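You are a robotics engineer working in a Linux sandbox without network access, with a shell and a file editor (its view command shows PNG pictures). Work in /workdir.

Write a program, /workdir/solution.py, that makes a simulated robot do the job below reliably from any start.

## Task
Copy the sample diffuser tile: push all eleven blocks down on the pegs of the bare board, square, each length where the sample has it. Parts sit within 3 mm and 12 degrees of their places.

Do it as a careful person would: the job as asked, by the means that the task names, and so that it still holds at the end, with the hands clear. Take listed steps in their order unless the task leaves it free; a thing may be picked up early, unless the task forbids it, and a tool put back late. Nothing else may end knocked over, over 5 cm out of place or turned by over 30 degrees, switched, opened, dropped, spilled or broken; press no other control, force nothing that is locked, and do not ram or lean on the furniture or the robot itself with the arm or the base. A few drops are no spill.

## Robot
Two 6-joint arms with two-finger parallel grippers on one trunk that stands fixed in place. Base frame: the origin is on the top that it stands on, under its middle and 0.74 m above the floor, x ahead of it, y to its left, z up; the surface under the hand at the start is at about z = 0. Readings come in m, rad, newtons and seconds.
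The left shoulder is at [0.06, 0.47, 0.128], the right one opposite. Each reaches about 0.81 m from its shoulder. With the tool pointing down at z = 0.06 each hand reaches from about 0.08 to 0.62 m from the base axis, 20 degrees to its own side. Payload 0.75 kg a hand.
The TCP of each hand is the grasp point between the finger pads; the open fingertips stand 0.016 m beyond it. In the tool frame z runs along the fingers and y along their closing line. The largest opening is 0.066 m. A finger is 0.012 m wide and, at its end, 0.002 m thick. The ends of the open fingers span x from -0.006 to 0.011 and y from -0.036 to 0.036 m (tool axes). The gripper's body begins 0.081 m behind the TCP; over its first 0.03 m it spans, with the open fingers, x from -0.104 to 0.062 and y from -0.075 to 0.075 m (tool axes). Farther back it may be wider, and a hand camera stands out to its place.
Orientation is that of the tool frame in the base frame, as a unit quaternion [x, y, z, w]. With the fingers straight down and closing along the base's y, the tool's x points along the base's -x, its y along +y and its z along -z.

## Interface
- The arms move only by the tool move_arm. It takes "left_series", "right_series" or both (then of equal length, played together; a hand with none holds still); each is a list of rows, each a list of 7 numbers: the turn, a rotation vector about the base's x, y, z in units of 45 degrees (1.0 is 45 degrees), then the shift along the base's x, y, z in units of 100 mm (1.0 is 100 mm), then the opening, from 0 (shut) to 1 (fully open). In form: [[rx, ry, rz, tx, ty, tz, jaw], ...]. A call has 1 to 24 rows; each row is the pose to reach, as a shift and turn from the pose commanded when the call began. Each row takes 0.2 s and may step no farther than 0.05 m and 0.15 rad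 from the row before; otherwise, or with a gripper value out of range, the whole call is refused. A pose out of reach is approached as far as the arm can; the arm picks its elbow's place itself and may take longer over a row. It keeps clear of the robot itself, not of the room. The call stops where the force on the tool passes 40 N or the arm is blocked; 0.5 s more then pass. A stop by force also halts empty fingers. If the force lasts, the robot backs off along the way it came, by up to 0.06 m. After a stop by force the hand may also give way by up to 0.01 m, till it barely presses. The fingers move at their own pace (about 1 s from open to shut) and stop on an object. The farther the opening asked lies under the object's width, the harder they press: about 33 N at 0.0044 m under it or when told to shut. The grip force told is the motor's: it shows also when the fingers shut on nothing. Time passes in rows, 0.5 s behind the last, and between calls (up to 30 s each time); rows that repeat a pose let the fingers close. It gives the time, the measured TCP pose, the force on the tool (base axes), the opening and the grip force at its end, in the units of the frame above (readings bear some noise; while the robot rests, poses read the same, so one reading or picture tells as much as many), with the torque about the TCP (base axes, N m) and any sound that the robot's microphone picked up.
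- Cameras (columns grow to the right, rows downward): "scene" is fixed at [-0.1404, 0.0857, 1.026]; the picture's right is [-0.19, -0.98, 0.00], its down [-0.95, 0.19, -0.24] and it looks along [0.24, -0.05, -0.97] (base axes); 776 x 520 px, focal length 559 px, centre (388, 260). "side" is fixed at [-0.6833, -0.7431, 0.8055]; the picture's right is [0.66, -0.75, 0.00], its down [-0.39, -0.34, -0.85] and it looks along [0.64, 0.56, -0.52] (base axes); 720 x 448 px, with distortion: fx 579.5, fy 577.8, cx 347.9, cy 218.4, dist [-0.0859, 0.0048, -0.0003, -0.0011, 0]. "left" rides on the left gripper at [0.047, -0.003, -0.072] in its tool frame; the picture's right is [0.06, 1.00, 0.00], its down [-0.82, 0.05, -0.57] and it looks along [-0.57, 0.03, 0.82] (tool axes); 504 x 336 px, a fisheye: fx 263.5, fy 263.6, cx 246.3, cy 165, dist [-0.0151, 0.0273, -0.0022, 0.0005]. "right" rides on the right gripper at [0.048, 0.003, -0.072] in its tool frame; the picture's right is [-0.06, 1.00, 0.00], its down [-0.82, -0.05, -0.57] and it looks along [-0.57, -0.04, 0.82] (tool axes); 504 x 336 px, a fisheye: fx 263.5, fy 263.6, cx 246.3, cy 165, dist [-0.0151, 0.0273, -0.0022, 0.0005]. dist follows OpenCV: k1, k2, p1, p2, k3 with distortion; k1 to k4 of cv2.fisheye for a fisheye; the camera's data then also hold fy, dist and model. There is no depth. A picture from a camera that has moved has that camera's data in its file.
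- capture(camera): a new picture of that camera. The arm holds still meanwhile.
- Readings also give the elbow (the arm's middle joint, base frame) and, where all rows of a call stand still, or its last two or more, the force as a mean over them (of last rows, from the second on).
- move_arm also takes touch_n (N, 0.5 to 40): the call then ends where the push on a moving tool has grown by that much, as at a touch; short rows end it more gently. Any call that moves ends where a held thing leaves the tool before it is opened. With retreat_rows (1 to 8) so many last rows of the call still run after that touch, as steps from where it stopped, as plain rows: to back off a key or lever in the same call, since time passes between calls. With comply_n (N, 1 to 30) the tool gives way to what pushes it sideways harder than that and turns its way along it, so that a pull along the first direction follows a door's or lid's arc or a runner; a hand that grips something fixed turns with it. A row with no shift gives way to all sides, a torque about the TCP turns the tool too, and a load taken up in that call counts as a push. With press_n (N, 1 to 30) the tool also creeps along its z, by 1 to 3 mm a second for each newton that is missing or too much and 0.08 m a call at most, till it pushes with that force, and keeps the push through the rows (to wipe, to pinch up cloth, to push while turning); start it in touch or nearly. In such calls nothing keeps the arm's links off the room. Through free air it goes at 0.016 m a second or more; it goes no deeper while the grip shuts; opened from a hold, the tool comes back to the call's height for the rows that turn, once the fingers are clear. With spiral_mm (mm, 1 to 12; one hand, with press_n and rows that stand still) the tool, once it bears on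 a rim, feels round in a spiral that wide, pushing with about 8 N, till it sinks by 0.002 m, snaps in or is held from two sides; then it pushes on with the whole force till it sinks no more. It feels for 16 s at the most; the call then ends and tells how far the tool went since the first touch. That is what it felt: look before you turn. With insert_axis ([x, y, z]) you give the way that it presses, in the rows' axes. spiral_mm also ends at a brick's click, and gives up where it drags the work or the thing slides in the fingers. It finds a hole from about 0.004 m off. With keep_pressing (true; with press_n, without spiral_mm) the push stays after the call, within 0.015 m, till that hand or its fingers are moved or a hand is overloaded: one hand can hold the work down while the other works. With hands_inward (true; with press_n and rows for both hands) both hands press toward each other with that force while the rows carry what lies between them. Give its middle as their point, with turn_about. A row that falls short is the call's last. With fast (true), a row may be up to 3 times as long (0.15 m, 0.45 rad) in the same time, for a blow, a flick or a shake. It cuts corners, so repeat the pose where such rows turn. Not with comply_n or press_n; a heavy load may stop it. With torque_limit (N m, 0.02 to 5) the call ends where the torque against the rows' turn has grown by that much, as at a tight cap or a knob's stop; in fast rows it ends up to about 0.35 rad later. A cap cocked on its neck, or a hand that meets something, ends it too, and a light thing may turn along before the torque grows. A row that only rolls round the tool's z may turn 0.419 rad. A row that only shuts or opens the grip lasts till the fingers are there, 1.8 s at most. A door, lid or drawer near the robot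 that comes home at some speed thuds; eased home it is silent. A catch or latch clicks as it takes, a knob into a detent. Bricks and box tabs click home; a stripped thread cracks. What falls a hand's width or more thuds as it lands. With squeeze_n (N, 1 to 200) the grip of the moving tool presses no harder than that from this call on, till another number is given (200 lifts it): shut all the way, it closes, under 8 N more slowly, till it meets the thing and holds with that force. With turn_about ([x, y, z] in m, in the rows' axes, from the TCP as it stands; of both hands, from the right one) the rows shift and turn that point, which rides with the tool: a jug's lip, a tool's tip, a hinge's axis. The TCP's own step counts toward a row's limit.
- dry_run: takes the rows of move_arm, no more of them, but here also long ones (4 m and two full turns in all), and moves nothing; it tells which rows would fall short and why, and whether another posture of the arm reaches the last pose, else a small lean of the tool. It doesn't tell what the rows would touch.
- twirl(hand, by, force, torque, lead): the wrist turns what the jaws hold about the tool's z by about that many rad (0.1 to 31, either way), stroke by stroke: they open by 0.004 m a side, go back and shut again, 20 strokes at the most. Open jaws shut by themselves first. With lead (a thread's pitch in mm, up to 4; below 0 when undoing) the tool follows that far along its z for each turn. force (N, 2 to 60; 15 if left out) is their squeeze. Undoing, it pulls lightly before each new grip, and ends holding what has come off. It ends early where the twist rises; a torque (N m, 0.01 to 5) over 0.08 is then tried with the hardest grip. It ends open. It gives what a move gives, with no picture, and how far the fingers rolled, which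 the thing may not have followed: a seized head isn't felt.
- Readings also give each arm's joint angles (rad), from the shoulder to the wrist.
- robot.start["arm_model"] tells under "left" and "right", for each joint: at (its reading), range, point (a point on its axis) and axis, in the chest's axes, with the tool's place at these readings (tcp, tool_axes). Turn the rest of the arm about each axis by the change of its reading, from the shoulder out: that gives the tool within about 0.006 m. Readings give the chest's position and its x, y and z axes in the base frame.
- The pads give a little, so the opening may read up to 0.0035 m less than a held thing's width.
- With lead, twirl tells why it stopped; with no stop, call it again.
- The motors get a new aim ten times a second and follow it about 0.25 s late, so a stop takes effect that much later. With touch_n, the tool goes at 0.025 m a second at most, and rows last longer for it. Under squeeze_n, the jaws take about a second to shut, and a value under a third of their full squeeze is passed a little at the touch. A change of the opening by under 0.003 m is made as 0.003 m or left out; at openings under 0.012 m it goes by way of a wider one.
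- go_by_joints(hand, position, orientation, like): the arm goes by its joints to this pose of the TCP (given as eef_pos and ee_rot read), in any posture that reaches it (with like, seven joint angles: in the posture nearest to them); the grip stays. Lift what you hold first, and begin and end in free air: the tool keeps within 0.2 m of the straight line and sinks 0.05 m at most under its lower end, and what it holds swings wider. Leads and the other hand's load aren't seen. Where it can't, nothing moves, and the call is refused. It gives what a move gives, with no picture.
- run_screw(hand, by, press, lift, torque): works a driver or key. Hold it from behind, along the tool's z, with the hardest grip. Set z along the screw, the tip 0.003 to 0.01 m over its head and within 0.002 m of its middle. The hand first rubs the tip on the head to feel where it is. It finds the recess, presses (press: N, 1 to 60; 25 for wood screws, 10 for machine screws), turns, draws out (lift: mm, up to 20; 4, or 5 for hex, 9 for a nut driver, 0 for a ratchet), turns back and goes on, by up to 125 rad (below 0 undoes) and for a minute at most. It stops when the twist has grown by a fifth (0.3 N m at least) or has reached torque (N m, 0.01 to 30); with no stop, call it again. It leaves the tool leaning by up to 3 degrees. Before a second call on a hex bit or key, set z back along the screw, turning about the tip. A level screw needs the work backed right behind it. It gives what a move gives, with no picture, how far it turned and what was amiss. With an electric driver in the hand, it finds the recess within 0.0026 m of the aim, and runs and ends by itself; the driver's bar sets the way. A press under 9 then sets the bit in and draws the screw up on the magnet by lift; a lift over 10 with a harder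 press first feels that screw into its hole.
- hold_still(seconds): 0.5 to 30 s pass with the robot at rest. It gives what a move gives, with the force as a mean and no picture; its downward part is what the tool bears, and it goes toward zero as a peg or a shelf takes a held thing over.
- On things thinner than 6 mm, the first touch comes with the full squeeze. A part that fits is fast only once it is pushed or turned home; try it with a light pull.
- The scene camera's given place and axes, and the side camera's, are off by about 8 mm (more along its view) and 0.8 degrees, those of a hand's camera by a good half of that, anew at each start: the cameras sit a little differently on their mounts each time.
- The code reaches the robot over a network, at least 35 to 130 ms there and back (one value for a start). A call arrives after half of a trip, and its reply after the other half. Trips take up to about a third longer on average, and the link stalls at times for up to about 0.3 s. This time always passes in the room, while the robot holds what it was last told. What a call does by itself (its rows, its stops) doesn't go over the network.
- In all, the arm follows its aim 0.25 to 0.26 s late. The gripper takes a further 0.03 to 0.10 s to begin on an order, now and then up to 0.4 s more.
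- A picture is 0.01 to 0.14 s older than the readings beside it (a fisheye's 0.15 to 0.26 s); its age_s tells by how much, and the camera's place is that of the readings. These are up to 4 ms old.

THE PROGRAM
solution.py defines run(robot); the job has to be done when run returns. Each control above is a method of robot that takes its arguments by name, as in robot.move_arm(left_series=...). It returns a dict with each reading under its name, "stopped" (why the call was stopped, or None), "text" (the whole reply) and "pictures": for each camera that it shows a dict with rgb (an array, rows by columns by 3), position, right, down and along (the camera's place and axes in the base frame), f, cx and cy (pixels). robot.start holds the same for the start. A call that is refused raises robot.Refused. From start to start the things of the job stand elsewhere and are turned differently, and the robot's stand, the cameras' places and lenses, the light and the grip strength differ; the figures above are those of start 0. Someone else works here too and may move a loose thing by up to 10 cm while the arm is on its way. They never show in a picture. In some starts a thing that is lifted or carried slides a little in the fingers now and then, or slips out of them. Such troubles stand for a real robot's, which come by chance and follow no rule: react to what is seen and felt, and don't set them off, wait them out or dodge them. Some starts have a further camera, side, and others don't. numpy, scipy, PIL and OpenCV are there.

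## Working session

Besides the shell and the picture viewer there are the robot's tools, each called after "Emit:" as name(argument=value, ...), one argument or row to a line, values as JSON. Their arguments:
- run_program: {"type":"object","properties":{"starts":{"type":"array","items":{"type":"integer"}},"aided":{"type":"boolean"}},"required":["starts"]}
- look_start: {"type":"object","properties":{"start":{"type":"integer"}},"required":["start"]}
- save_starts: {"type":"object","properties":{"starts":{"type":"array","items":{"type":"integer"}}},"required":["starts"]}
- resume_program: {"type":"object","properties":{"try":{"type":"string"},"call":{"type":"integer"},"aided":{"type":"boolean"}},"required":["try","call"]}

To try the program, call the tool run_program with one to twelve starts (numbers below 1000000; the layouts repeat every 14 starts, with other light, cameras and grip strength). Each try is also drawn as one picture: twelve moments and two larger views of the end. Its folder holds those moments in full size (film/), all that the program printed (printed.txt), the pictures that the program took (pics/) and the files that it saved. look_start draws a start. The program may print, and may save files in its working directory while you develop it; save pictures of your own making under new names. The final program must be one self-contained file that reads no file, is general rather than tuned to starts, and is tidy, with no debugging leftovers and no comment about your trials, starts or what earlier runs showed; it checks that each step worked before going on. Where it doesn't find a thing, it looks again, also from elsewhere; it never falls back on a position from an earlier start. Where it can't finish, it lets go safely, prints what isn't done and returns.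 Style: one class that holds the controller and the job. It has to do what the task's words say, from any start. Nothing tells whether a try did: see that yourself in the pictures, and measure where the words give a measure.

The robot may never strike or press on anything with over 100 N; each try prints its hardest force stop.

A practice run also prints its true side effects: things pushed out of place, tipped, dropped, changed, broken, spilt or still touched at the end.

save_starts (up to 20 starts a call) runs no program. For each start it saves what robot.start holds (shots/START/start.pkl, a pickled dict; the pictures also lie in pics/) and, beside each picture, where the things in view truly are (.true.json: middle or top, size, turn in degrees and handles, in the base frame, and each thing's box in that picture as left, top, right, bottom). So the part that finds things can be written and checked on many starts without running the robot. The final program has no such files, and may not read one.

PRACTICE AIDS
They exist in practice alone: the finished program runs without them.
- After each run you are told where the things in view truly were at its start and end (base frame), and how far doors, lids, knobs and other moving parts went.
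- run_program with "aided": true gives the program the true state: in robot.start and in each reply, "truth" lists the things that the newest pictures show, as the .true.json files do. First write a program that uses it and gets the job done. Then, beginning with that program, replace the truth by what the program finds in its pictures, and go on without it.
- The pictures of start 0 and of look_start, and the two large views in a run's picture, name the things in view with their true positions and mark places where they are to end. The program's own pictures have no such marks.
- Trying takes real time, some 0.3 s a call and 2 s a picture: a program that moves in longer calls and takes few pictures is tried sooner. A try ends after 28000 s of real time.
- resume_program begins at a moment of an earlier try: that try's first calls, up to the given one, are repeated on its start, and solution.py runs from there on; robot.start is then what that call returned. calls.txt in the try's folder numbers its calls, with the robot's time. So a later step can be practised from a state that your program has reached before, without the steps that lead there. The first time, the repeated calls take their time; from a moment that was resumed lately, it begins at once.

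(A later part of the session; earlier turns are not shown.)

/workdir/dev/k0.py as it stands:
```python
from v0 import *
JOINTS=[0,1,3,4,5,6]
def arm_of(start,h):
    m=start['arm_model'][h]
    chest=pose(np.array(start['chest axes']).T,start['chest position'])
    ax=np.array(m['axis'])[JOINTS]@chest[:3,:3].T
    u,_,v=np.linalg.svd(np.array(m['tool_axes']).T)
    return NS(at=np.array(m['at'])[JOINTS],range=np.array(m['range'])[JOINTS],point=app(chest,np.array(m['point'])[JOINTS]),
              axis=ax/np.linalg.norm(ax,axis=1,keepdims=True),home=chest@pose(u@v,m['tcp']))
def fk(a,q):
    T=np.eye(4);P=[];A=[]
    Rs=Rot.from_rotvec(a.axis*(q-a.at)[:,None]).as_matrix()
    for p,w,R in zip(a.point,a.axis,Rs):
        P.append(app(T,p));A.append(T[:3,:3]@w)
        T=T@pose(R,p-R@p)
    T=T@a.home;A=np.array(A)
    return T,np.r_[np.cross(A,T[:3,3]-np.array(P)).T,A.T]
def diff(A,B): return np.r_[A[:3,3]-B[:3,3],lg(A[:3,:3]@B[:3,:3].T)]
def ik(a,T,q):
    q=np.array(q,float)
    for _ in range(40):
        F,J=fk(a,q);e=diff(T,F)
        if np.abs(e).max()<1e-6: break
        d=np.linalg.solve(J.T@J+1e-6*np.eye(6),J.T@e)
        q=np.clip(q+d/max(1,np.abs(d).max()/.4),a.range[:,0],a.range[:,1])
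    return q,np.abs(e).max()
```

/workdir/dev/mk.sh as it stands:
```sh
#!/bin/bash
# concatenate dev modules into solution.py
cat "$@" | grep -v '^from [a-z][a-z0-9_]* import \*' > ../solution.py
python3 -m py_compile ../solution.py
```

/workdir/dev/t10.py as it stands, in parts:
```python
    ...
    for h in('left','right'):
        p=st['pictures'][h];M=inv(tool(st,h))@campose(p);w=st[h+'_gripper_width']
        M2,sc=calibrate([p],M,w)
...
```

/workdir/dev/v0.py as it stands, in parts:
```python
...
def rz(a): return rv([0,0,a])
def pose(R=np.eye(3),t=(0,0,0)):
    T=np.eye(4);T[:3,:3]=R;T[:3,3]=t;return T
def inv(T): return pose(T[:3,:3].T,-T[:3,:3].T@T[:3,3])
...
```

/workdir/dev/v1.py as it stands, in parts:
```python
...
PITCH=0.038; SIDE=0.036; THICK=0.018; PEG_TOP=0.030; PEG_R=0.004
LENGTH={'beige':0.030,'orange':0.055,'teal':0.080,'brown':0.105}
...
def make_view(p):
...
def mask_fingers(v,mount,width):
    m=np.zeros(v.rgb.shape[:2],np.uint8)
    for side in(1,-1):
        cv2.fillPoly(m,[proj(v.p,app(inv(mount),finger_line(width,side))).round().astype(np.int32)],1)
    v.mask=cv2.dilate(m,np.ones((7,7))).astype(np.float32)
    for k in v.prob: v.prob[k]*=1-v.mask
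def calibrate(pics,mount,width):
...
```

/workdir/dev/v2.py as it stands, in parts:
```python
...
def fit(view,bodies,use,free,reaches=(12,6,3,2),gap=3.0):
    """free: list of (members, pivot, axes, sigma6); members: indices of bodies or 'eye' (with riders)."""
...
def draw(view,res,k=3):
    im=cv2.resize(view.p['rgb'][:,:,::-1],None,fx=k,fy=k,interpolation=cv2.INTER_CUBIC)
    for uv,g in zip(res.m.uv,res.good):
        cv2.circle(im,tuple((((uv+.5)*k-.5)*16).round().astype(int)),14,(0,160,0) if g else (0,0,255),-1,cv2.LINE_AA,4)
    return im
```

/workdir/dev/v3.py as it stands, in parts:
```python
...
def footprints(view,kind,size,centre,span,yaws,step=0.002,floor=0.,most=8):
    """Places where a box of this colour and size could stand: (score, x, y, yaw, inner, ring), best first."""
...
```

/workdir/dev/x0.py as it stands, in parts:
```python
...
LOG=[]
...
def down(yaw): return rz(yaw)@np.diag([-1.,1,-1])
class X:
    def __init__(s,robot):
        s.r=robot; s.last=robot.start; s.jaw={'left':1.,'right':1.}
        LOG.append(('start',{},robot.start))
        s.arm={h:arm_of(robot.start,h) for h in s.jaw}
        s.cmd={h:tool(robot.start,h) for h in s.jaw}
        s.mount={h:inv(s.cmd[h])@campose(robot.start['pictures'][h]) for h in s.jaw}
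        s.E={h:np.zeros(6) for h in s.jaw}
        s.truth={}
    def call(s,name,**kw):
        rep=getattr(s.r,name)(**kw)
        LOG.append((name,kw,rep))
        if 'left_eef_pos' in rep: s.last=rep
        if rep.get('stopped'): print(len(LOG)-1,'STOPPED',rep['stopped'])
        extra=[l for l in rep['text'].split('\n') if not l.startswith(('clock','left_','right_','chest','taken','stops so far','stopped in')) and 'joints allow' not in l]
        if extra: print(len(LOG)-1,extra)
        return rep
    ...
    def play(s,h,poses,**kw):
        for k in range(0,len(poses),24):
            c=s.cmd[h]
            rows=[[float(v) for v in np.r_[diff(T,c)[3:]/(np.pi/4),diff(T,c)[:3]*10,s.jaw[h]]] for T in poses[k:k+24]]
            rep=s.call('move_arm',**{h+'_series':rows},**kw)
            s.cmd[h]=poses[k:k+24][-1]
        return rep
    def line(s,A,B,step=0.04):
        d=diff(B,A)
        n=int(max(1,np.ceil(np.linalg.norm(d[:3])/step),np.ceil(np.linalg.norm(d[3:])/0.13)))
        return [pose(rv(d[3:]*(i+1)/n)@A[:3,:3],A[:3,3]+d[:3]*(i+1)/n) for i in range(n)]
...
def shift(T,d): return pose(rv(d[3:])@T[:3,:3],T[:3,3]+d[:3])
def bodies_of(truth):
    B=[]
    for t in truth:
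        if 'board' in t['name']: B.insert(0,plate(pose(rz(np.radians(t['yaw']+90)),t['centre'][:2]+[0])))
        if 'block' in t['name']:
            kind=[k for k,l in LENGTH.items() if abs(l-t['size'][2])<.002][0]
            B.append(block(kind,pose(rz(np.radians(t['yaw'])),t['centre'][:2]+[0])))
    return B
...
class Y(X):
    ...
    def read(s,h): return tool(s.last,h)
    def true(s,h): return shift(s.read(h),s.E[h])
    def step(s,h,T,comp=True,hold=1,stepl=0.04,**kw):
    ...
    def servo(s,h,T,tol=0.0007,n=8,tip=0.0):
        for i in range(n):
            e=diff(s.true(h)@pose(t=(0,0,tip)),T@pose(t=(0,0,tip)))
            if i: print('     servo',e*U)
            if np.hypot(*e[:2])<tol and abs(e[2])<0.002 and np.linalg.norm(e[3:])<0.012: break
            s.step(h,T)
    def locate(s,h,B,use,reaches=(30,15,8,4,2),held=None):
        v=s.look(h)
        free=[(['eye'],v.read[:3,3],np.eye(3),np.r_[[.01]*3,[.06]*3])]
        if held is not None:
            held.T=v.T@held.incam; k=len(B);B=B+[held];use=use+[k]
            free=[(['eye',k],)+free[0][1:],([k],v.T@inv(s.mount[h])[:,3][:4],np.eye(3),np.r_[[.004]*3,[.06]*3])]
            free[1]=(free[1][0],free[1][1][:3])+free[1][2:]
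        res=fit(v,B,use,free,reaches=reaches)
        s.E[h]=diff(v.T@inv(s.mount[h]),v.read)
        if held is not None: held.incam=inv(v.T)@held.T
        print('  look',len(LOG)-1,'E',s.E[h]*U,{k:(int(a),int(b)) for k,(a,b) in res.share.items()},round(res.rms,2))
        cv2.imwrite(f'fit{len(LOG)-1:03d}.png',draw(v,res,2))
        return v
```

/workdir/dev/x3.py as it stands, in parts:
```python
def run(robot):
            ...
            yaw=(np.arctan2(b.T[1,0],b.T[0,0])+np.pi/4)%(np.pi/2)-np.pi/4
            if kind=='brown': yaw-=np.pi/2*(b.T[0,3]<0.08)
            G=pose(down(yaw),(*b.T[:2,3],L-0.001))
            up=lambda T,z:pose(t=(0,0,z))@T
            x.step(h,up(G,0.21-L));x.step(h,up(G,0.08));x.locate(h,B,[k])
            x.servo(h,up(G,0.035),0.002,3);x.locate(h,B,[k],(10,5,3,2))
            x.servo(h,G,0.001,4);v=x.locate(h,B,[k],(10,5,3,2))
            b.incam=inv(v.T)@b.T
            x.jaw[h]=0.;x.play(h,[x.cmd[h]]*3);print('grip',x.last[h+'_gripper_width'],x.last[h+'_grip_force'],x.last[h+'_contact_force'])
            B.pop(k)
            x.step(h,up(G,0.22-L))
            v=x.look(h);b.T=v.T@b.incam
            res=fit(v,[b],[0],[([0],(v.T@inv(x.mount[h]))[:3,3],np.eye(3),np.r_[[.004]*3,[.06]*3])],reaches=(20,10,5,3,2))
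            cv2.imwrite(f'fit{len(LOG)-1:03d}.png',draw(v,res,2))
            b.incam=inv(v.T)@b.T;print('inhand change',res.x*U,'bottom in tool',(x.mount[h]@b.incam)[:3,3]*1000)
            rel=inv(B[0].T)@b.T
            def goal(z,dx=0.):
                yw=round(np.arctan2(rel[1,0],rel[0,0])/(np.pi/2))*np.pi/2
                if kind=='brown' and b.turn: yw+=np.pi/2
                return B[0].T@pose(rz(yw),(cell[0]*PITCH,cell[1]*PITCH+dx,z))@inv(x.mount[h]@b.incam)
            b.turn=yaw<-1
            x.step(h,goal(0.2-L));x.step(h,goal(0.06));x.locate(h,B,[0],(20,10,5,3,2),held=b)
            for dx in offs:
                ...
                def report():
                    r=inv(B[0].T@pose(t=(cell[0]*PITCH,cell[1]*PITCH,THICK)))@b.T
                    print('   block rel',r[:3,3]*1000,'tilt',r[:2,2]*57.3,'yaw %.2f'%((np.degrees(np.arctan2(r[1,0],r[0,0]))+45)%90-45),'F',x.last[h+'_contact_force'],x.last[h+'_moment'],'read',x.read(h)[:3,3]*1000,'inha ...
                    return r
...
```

```bash
cd /workdir/dev; cat > x5.py <<'EOF'
def yaw_of(T): return np.arctan2(T[1,0],T[0,0])
class Z(Y):
    def view(s,h):
        v=s.look(h);mask_fingers(v,s.mount[h],s.last[h+'_gripper_width']);return v
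    def calib(s,h):
        p=s.call('capture',camera=h)['pictures'][h]
        s.given={h:s.mount[h]}
        M,sc=calibrate([p,s.r.start['pictures'][h]],s.mount[h],s.last[h+'_gripper_width'])
        print('mount',(M-s.mount[h])[:3,3]*1000,sc);s.mount[h]=M
    def look(s,h):
        p=s.call('capture',camera=h)['pictures'][h]
        v=make_view(p);v.read=v.T@inv(s.given[h])
        v.T=shift(v.read,s.E[h])@s.mount[h]
        return v
    def find(s,h,B,k,use=None,held=None,coarse=True,reaches=(12,6,3,2),quiet=False):
        v=s.view(h);b=B[k];use=use or [k]
        if coarse:
            f=footprints(v,b.kind,b.hi-b.lo,b.T[:2,3],(.04,.04),yaw_of(b.T)+np.radians(np.arange(-9,10,3)),most=1)
            print('  coarse',np.array(f))
            if f: v.T=b.T@inv(pose(rz(f[0][3]),(f[0][1],f[0][2],0)))@v.T
        free=[(['eye'],v.read[:3,3],np.eye(3),np.r_[[.01]*3,[.06]*3])]
        if held is not None:
            held.T=v.T@held.incam; n=len(B);B=B+[held];use=use+[n]
            free=[(['eye',n],)+free[0][1:],([n],(v.T@inv(s.mount[h]))[:3,3],np.eye(3),np.r_[[.004]*3,[.06]*3])]
        res=fit(v,B,use,free,reaches=reaches)
        s.E[h]=diff(v.T@inv(s.mount[h]),v.read)
        if held is not None: held.incam=inv(v.T)@held.T
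        if not quiet: print('  look',len(LOG)-1,'E',s.E[h]*U,{k:(int(a),int(b)) for k,(a,b) in res.share.items()},round(res.rms,2))
        cv2.imwrite(f'fit{len(LOG)-1:03d}.png',draw(v,res,2))
        return v
def run(robot):
    x=Z(robot)
    try:
        B=bodies_of(robot.start['truth'])
        for h in ('right','left'):
            T=x.cmd[h].copy();T[2,3]=0.24;x.play(h,x.line(x.cmd[h],T))
            T=pose(down(0),(0.2,.3 if h=='left' else -.3,.26));x.play(h,x.line(x.cmd[h],T))
        h='left';x.calib(h)
        x.step(h,B[0].T@pose(down(0),(-.04,0.03,0.2)))
        x.find(h,B,0)
        for kind,cell,offs in (('beige',(-1,.5),(0.003,0.002,0.001,0)),('brown',(0,.5),(0.0,0.))):
            k=max((i for i,b in enumerate(B) if i and b.kind==kind),key=lambda i:B[i].T[1,3]-B[i].T[0,3]*.5)
            b=B[k];L=LENGTH[kind]
            yaw=(np.arctan2(b.T[1,0],b.T[0,0])+np.pi/4)%(np.pi/2)-np.pi/4
            G=pose(down(yaw),(*b.T[:2,3],L-0.001))
            up=lambda T,z:pose(t=(0,0,z))@T
            x.step(h,up(G,0.21-L));x.step(h,up(G,0.08));x.find(h,B,k)
            x.servo(h,up(G,0.035),0.002,3);x.find(h,B,k)
            x.servo(h,G,0.001,4);v=x.find(h,B,k,coarse=False)
            b.incam=inv(v.T)@b.T
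            x.jaw[h]=0.;x.play(h,[x.cmd[h]]*3);print('grip',x.last[h+'_gripper_width'],x.last[h+'_grip_force'],x.last[h+'_contact_force'])
            B.pop(k)
            x.step(h,up(G,0.22-L))
            v=x.view(h);b.T=v.T@b.incam
            res=fit(v,[b],[0],[([0],(v.T@inv(x.mount[h]))[:3,3],np.eye(3),np.r_[[.004]*3,[.06]*3])],reaches=(20,10,5,3,2))
            cv2.imwrite(f'fit{len(LOG)-1:03d}.png',draw(v,res,2))
            b.incam=inv(v.T)@b.T;print('inhand change',res.x*U,'bottom in tool',(x.mount[h]@b.incam)[:3,3]*1000)
            rel=inv(B[0].T)@b.T
            def goal(z,dx=0.):
                yw=round(np.arctan2(rel[1,0],rel[0,0])/(np.pi/2))*np.pi/2
                return B[0].T@pose(rz(yw),(cell[0]*PITCH,cell[1]*PITCH+dx,z))@inv(x.mount[h]@b.incam)
            x.step(h,goal(0.2-L));x.step(h,goal(0.07));x.find(h,B,0,held=b)
            for dx in offs:
                print('offset',dx)
                x.servo(h,goal(0.05,dx),0.001,3,L);x.find(h,B,0,held=b,coarse=False,reaches=(6,3,2))
                x.servo(h,goal(0.034,dx),0.0005,8,L);x.find(h,B,0,held=b,coarse=False,reaches=(6,3,2))
                def report():
                    r=inv(B[0].T@pose(t=(cell[0]*PITCH,cell[1]*PITCH,THICK)))@b.T
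                    print('  ',len(LOG)-1,'rel',r[:3,3]*1000,'tilt',r[:2,2]*57.3,'yaw %.2f'%((np.degrees(np.arctan2(r[1,0],r[0,0]))+45)%90-45),'F',np.array(x.last[h+'_contact_force']),'read',x.read(h)[:3,3]*1000,'inhand',(x.mount[h]@b.incam)[:3,3]*1000,x.last[h+'_gripper_width'])
                    return r
                report()
                c0=x.cmd[h]
                for i in range(8 if dx else 14):
                    rep=x.play(h,[up(x.cmd[h],-0.004)]*2)
                    x.find(h,B,0,held=b,coarse=False,reaches=(10,6,3,2),quiet=True);r=report()
                    if rep['stopped']: break
                if r[2,3]<0.004: break
                x.play(h,x.line(x.cmd[h],up(c0,0.015),0.01))
            x.jaw[h]=0.75;x.play(h,[x.cmd[h]]*4)
            x.play(h,x.line(x.cmd[h],up(c0,0.03),0.01))
            x.jaw[h]=1.
            x.step(h,up(x.true(h),0.05))
            B.append(b)
            x.find(h,B,0,[0,len(B)-1])
            x.call('capture',camera='scene')
            x.step(h,up(x.true(h),0.06))
    finally:
        pickle.dump(LOG,open('log.pkl','wb'))
EOF
./mk.sh v0.py v1.py v2.py v3.py k0.py x0.py x5.py
```

```text
(no output)
```

Emit:
run_program(
  starts=[1],
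  aided=true,
)

```text
start 1: the program ran to its end; ended at 123 s after 156 calls; force stops 0; side effects: none; picture: runs/010_start1/film.png
truly, at the start (base frame, m): pegged diffuser board middle [0.159, -0.03, 0.015], turned -79.0 degrees; medium diffuser block middle [-0.033, 0.087, 0.028], turned -63.0 degrees; short diffuser block middle [0.164, -0.324, 0.015], turned -87.0 degrees; long diffuser block middle [0.177, -0.219, 0.04], turned -110.0 degrees; short diffuser block middle [0.044, 0.186, 0.015], turned -78.0 degrees; short diffuser block middle [0.236, -0.308, 0.015], turned -94.0 degrees; extra long diffuser block middle [0.143, 0.123, 0.053], turned -77.0 degrees; long diffuser block middle [0.163, 0.215, 0.04], turned -113.0 degrees; long diffuser block middle [0.025, -0.155, 0.04], turned -63.0 degrees; short diffuser block middle [0.295, 0.224, 0.015], turned -78.0 degrees; extra long diffuser block middle [0.337, -0.122, 0.053], turned -61.0 degrees; medium diffuser block middle [0.085, -0.231, 0.028], turned -122.0 degrees; sample diffuser tile middle [0.402, 0.076, 0.062], turned -82.0 degrees; sample sign middle [0.395, -0.314, 0.107], turned -57.0 degrees; offcuts carton middle [0.5, 0.408, 0.06], turned -86.0 degrees
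truly, at the end (base frame, m): pegged diffuser board middle [0.162, -0.031, 0.015], turned -79.0 degrees; medium diffuser block middle [-0.033, 0.087, 0.028], turned -63.0 degrees; short diffuser block middle [0.164, -0.324, 0.015], turned -87.0 degrees; long diffuser block middle [0.177, -0.219, 0.04], turned -110.0 degrees; short diffuser block middle [0.12, -0.02, 0.033], turned -75.0 degrees; short diffuser block middle [0.236, -0.308, 0.015], turned -94.0 degrees; extra long diffuser block middle [0.125, -0.004, 0.066], turned -82.0 degrees; long diffuser block middle [0.163, 0.215, 0.04], turned -113.0 degrees; long diffuser block middle [0.025, -0.155, 0.04], turned -63.0 degrees; short diffuser block middle [0.295, 0.224, 0.015], turned -78.0 degrees; extra long diffuser block middle [0.337, -0.122, 0.053], turned -61.0 degrees; medium diffuser block middle [0.085, -0.231, 0.028], turned -122.0 degrees; sample sign middle [0.395, -0.314, 0.107], turned -57.0 degrees; sample diffuser tile middle [0.402, 0.076, 0.062], turned -82.0 degrees

     servo [ 0.04  0.68 -0.51  0.42  0.22  0.07]
     servo [ 1.35 -1.73 -1.14 -0.12 -0.06  0.16]
     servo [ 0.41 -0.05 -2.72  0.11  0.08  0.23]
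     servo [-0.19 -0.13 -0.76 -0.04  0.17  0.02]
  look 121 E [-38.67  -6.62   5.65  -2.64   1.98  -1.73] {0: (69, 100), 11: (138, 142)} 0.22
   121 rel [ 1.48 -0.86 20.41] tilt [0.72 1.09] yaw -0.03 F [ 1.  -1.  -1.8] read [198.4  -2.5 125.1] inhand [-18.79   3.37  91.18] 0.035
   123 rel [-0.46 -4.37 20.61] tilt [0.56 2.18] yaw 0.19 F [ 1.9 -4.5  0. ] read [199.5  -4.8 125.7] inhand [-18.78   3.53  91.19] 0.035
   125 rel [-0.91 -3.79 16.98] tilt [0.59 2.22] yaw 0.21 F [ 1.8 -4.4 -0.3] read [199.2  -4.2 121.7] inhand [-18.74   3.51  91.2 ] 0.035
   127 rel [-1.13 -4.11 14.46] tilt [0.53 2.6 ] yaw 0.20 F [ 1.8 -4.3 -1.5] read [199.3  -4.4 119.5] inhand [-18.73   3.58  91.2 ] 0.035
   129 rel [-3.5  -2.23 10.08] tilt [0.54 6.02] yaw 0.18 F [ 0.9 -2.3 -1. ] read [199.2  -4.9 117.5] inhand [-18.65   3.6   91.21] 0.035
   131 rel [-4.37 -4.19 11.58] tilt [0.33 3.9 ] yaw 0.39 F [ 2.  -2.1  4.2] read [199.   -4.5 117.2] inhand [-18.75   3.51  91.2 ] 0.035
   133 rel [-4.2  -5.24 12.32] tilt [0.42 3.11] yaw 0.43 F [1.4 0.  7.7] read [198.8  -4.2 117.2] inhand [-18.78   3.49  91.2 ] 0.035
   135 rel [-4.29 -5.75 12.58] tilt [0.4  3.27] yaw 0.46 F [ 0.7  1.5 10.8] read [198.7  -4.2 117.2] inhand [-18.82   3.44  91.19] 0.035
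   137 rel [-4.31 -6.07 12.76] tilt [0.37 3.4 ] yaw 0.64 F [-0.3  2.5 13.1] read [198.5  -4.6 117.2] inhand [-18.83   3.5   91.17] 0.035
   139 rel [-4.3  -6.49 12.85] tilt [-0.13  3.02] yaw 0.84 F [ 0.6  3.3 16.1] read [198.2  -5.2 117. ] inhand [-19.56   4.23  90.77] 0.0353
   141 rel [-4.28 -6.28 12.7 ] tilt [-0.38  2.64] yaw 1.00 F [-0.4  3.1 16.1] read [197.9  -5.7 116.7] inhand [-20.08   5.36  90.42] 0.0353
   143 rel [-4.52 -7.3  12.98] tilt [-0.63  2.74] yaw 1.05 F [-1.4  3.8 20.2] read [197.6  -6.4 116.4] inhand [-20.14   5.71  89.92] 0.0353
   145 rel [-4.01 -6.8  12.91] tilt [-1.17  2.27] yaw 1.23 F [ 0.4  3.3 22.2] read [197.5  -7.9 115.9] inhand [-20.81   7.59  88.65] 0.0356
   147 rel [-4.01 -7.3  12.75] tilt [-1.25  1.63] yaw 1.02 F [-0.2  3.8 23.5] read [197.6  -9.1 115.3] inhand [-20.77   9.08  88.08] 0.0358
   149 rel [-3.96 -6.98 12.43] tilt [-1.15  1.16] yaw 0.78 F [-0.1  2.3 27.8] read [197.7 -10.5 114.5] inhand [-20.86  10.99  87.42] 0.0364
  coarse [[ 1.17  0.13 -0.04  0.19  0.58  0.59]]
  look 154 E [-20.07  -2.34   7.41  -1.39  -1.38  -2.61] {0: (105, 120), 11: (7, 76)} 0.4
```

```bash
cd /workdir/runs/010_start1; grep -v servo printed.txt | cut -c1-190 | head -75; ls *.png | tr '\n' ' '
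```

```text
mount [-4.34 -1.14 -3.85] 0.6329795
  coarse [[ 1.41  0.18 -0.02  0.3   0.68  0.78]]
  look 7 E [-7.64  1.48  4.04 -0.74  2.22 -2.71] {0: (203, 216)} 0.28
  coarse [[ 1.37  0.04  0.19 -1.41  0.61  0.9 ]]
  look 10 E [-8.44  2.04  2.6  -0.74  2.53 -1.2 ] {4: (96, 96)} 0.22
  coarse [[ 1.81  0.04  0.19 -1.36  0.92  0.9 ]]
  look 14 E [-8.07  2.    2.01 -1.51  2.06 -0.89] {4: (134, 134)} 0.25
  look 16 E [-7.66  0.68  2.38 -0.98  2.19 -0.54] {4: (180, 181)} 0.25
grip 0.0353 32.8 [0.3, -0.2, 6.5]
inhand change [[ 0.07 -0.99  0.81 -0.2  -0.43 -0.33]] bottom in tool [ 0.23 -0.13 28.84]
  coarse [[ 1.13  0.16 -0.03  0.19  0.57  0.56]]
  look 22 E [-6.15  1.18  3.34 -1.31  2.39 -2.06] {0: (202, 266), 11: (130, 141)} 0.29
offset 0.003
  look 26 E [-5.6   0.3   3.84 -1.68  2.29 -1.84] {0: (274, 293), 11: (129, 140)} 0.26
  look 30 E [-5.79  1.33  2.78 -1.37  2.42 -1.75] {0: (304, 312), 11: (119, 140)} 0.26
   30 rel [-0.72  3.8  13.69] tilt [ 0.2  -0.29] yaw -0.04 F [-0.3  2.2 -0.9] read [123.  -16.5  57.8] inhand [ 0.3  -0.22 28.86] 0.0353
   32 rel [-0.82  1.17 13.82] tilt [ 0.24 -0.01] yaw 0.04 F [-1.1 -0.3 -0.4] read [123.3 -18.7  57.7] inhand [ 0.29 -0.22 28.86] 0.0353
   34 rel [-0.99 -0.47 12.62] tilt [0.35 0.72] yaw 0.07 F [ 0.2 -2.1 -0.1] read [123.4 -20.3  56.6] inhand [ 0.3  -0.2  28.92] 0.0353
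   36 rel [-0.77 -0.44 11.14] tilt [0.28 0.69] yaw 0.11 F [ 1.5 -1.3  2.3] read [123.5 -20.3  55. ] inhand [ 0.29 -0.12 28.83] 0.0353
   38 rel [-0.55 -0.77 10.84] tilt [0.23 1.01] yaw 0.09 F [0.3 0.5 7.6] read [123.6 -20.7  54.8] inhand [ 0.25 -0.14 28.91] 0.0353
   40 rel [-0.46 -0.77 10.88] tilt [0.23 1.03] yaw 0.02 F [ 0.4  0.9 11. ] read [123.6 -20.6  54.7] inhand [ 0.27 -0.1  28.81] 0.0353
   42 rel [-0.25 -0.38 10.89] tilt [0.3  0.65] yaw 0.15 F [ 0.4  2.4 14.7] read [124.  -21.   54.5] inhand [ 0.32  0.19 28.55] 0.0353
   44 rel [-0.14  0.4   0.12] tilt [0.27 0.42] yaw 0.26 F [ 0.2 -0.4  6.3] read [123.9 -20.3  44.1] inhand [ 0.31  0.08 28.7 ] 0.035
   46 rel [-0.14  0.29 -0.14] tilt [-0.21  0.54] yaw 0.13 F [-0.3  0.6 12.5] read [123.8 -20.4  43.8] inhand [ 0.19 -0.   28.62] 0.035
  coarse [[ 1.41  0.16 -0.03  0.24  0.71  0.7 ]]
  look 50 E [-5.5   2.9   2.79 -1.38  2.68 -2.53] {0: (235, 274), 11: (93, 93)} 0.28
  coarse [[ 1.79  0.15  0.12 -1.34  0.89  0.92]]
  look 55 E [-8.73  0.37  2.36 -1.5   2.38 -1.59] {5: (99, 99)} 0.23
  coarse [[ 1.85  0.14  0.12 -1.34  0.92  0.93]]
  look 59 E [-8.39  0.38  2.02 -1.63  2.23 -1.07] {5: (134, 136)} 0.29
  look 61 E [-8.05  0.3   2.5  -1.6   2.15 -0.8 ] {5: (182, 189)} 0.29
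grip 0.035 33.0 [0.0, -0.8, 4.0]
inhand change [[ 0.72 -0.51  1.7   0.41 -0.03 -0.04]] bottom in tool [ -0.48   0.7  102.7 ]
  coarse [[ 0.67  0.18 -0.02  0.35  0.34  0.33]]
  look 67 E [-35.63  -5.58   3.91  -0.94   2.75  -2.94] {0: (56, 187), 11: (146, 148)} 0.26
offset 0.0
  look 71 E [-35.59  -6.     3.6   -0.89   2.31  -2.44] {0: (61, 74), 11: (146, 148)} 0.21
  look 80 E [-35.57  -6.12   3.45  -0.89   2.38  -2.25] {0: (65, 75), 11: (127, 129)} 0.18
   80 rel [-0.9  -0.11 15.97] tilt [ 0.03 -0.2 ] yaw 0.13 F [ 0.3  2.3 -2. ] read [189.8  -5.7 133. ] inhand [ -0.7    0.74 102.77] 0.035
   82 rel [-0.97 -2.57 16.01] tilt [0.13 0.27] yaw 0.10 F [-0.7  0.7 -1.8] read [190.3  -7.5 133.4] inhand [ -0.69   0.74 102.78] 0.035
   84 rel [-1.05 -5.32 14.83] tilt [0.2  0.82] yaw 0.16 F [ 0.7 -2.   0.2] read [190.5  -9.  131.9] inhand [ -0.64   0.74 102.77] 0.035
   86 rel [-0.88 -5.65 12.62] tilt [0.11 0.94] yaw 0.16 F [ 0.8 -1.8  4.3] read [190.6  -9.2 129.8] inhand [ -0.68   0.75 102.78] 0.035
   88 rel [-0.79 -5.75 12.66] tilt [0.01 1.28] yaw 0.17 F [0.7 0.9 9.1] read [190.4  -8.7 129.9] inhand [ -0.7    0.86 102.77] 0.035
   90 rel [-1.07 -5.93 12.63] tilt [0.06 1.04] yaw 0.19 F [ 0.2 -0.4 11.8] read [190.5  -9.2 129.6] inhand [ -0.68   1.92 102.54] 0.035
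   92 rel [-0.72 -6.15 12.77] tilt [-0.05  0.96] yaw 0.18 F [ 0.1  0.6 13.8] read [190.5  -9.5 129.5] inhand [ -0.65   2.58 102.4 ] 0.035
   94 rel [-0.96 -6.29 12.82] tilt [-0.06  0.66] yaw 0.24 F [ 0.1  1.5 16.8] read [190.6  -9.9 129.2] inhand [ -0.68   4.01 102.01] 0.035
   96 rel [-0.79 -6.4  12.55] tilt [-0.11  0.31] yaw 0.30 F [-1.1  1.2 18.5] read [190.6 -10.6 128.9] inhand [ -0.69   5.15 101.74] 0.0353
   98 rel [-0.74 -6.66 12.53] tilt [-0.32 -0.06] yaw 0.33 F [-1.3  1.8 20.9] read [190.5 -11.8 128.6] inhand [ -0.96   6.52 101.39] 0.0353
   100 rel [-0.99 -6.78 12.52] tilt [-0.33 -0.78] yaw 0.34 F [-1.3  1.1 22.9] read [190.6 -12.7 128.1] inhand [ -1.1    8.36 100.82] 0.0358
   102 rel [-0.69 -6.84 12.18] tilt [-1.61 -1.81] yaw 0.53 F [-2.1  0.7 25. ] read [189.3 -14.8 126.9] inhand [-3.02 10.66 99.78] 0.0361
   104 rel [-1.71 -7.17 11.9 ] tilt [-5.1  -1.78] yaw 0.53 F [-3.5 -0.3 25.2] read [183.4 -15.8 123.9] inhand [-8.74 10.59 97.43] 0.0361
   106 rel [-0.81 -7.42 11.7 ] tilt [-6.97 -2.03] yaw 0.45 F [-3.9  0.3 26.6] read [181.4 -17.  122.6] inhand [-11.48  11.22  96.02] 0.0361
   108 rel [-3.63 -7.69 11.02] tilt [-11.36  -1.48] yaw 0.62 F [-6.   2.3 25.9] read [175.1 -17.7 118.7] inhand [-18.05  10.09  92.71] 0.0361
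offset 0.0
  look 113 E [-40.6   -8.24   1.23  -1.49   1.55  -1.79] {0: (43, 136), 11: (137, 140)} 0.26
  look 121 E [-38.67  -6.62   5.65  -2.64   1.98  -1.73] {0: (69, 100), 11: (138, 142)} 0.22
   121 rel [ 1.48 -0.86 20.41] tilt [0.72 1.09] yaw -0.03 F [ 1.  -1.  -1.8] read [198.4  -2.5 125.1] inhand [-18.79   3.37  91.18] 0.035
   123 rel [-0.46 -4.37 20.61] tilt [0.56 2.18] yaw 0.19 F [ 1.9 -4.5  0. ] read [199.5  -4.8 125.7] inhand [-18.78   3.53  91.19] 0.035
   125 rel [-0.91 -3.79 16.98] tilt [0.59 2.22] yaw 0.21 F [ 1.8 -4.4 -0.3] read [199.2  -4.2 121.7] inhand [-18.74   3.51  91.2 ] 0.035
   127 rel [-1.13 -4.11 14.46] tilt [0.53 2.6 ] yaw 0.20 F [ 1.8 -4.3 -1.5] read [199.3  -4.4 119.5] inhand [-18.73   3.58  91.2 ] 0.035
   129 rel [-3.5  -2.23 10.08] tilt [0.54 6.02] yaw 0.18 F [ 0.9 -2.3 -1. ] read [199.2  -4.9 117.5] inhand [-18.65   3.6   91.21] 0.035
   131 rel [-4.37 -4.19 11.58] tilt [0.33 3.9 ] yaw 0.39 F [ 2.  -2.1  4.2] read [199.   -4.5 117.2] inhand [-18.75   3.51  91.2 ] 0.035
   133 rel [-4.2  -5.24 12.32] tilt [0.42 3.11] yaw 0.43 F [1.4 0.  7.7] read [198.8  -4.2 117.2] inhand [-18.78   3.49  91.2 ] 0.035
   135 rel [-4.29 -5.75 12.58] tilt [0.4  3.27] yaw 0.46 F [ 0.7  1.5 10.8] read [198.7  -4.2 117.2] inhand [-18.82   3.44  91.19] 0.035
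   137 rel [-4.31 -6.07 12.76] tilt [0.37 3.4 ] yaw 0.64 F [-0.3  2.5 13.1] read [198.5  -4.6 117.2] inhand [-18.83   3.5   91.17] 0.035
   139 rel [-4.3  -6.49 12.85] tilt [-0.13  3.02] yaw 0.84 F [ 0.6  3.3 16.1] read [198.2  -5.2 117. ] inhand [-19.56   4.23  90.77] 0.0353
   141 rel [-4.28 -6.28 12.7 ] tilt [-0.38  2.64] yaw 1.00 F [-0.4  3.1 16.1] read [197.9  -5.7 116.7] inhand [-20.08   5.36  90.42] 0.0353
   143 rel [-4.52 -7.3  12.98] tilt [-0.63  2.74] yaw 1.05 F [-1.4  3.8 20.2] read [197.6  -6.4 116.4] inhand [-20.14   5.71  89.92] 0.0353
   145 rel [-4.01 -6.8  12.91] tilt [-1.17  2.27] yaw 1.23 F [ 0.4  3.3 22.2] read [197.5  -7.9 115.9] inhand [-20.81   7.59  88.65] 0.0356
   147 rel [-4.01 -7.3  12.75] tilt [-1.25  1.63] yaw 1.02 F [-0.2  3.8 23.5] read [197.6  -9.1 115.3] inhand [-20.77   9.08  88.08] 0.0358
   149 rel [-3.96 -6.98 12.43] tilt [-1.15  1.16] yaw 0.78 F [-0.1  2.3 27.8] read [197.7 -10.5 114.5] inhand [-20.86  10.99  87.42] 0.0364
  coarse [[ 1.17  0.13 -0.04  0.19  0.58  0.59]]
  look 154 E [-20.07  -2.34   7.41  -1.39  -1.38  -2.61] {0: (105, 120), 11: (7, 76)} 0.4
film.png fit007.png fit010.png fit014.png fit016.png fit019.png fit022.png fit026.png fit030.png fit032.png fit034.png fit036.png fit038.png fit040.png fit042.png fit044.png fit046.png fit050.png fit055.png fit059.png fit061.png fit064.png fit067.png fit071.png fit080.png fit082.png fit084.png fit086.png fit088.png fit090.png fit092.png fit094.png fit096.png fit098.png fit100.png fit102.png fit104.png fit106.png fit108.png fit113.png fit121.png fit123.png fit125.png fit127.png fit129.png fit131.png fit133.png fit135.png fit137.png fit139.png fit141.png fit143.png fit145.png fit147.png fit149.png fit154.png 
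```

```bash
cd /workdir/runs/010_start1; python3 -c "
import cv2,numpy as np
ims=[cv2.resize(cv2.imread(f'fit{i:03d}.png'),None,fx=.75,fy=.75,interpolation=cv2.INTER_AREA) for i in (22,40,50,67)]
cv2.imwrite('../../tmp/a.png',np.vstack([np.hstack(ims[:2]),np.hstack(ims[2:])]))"
```

```text
(no output)
```

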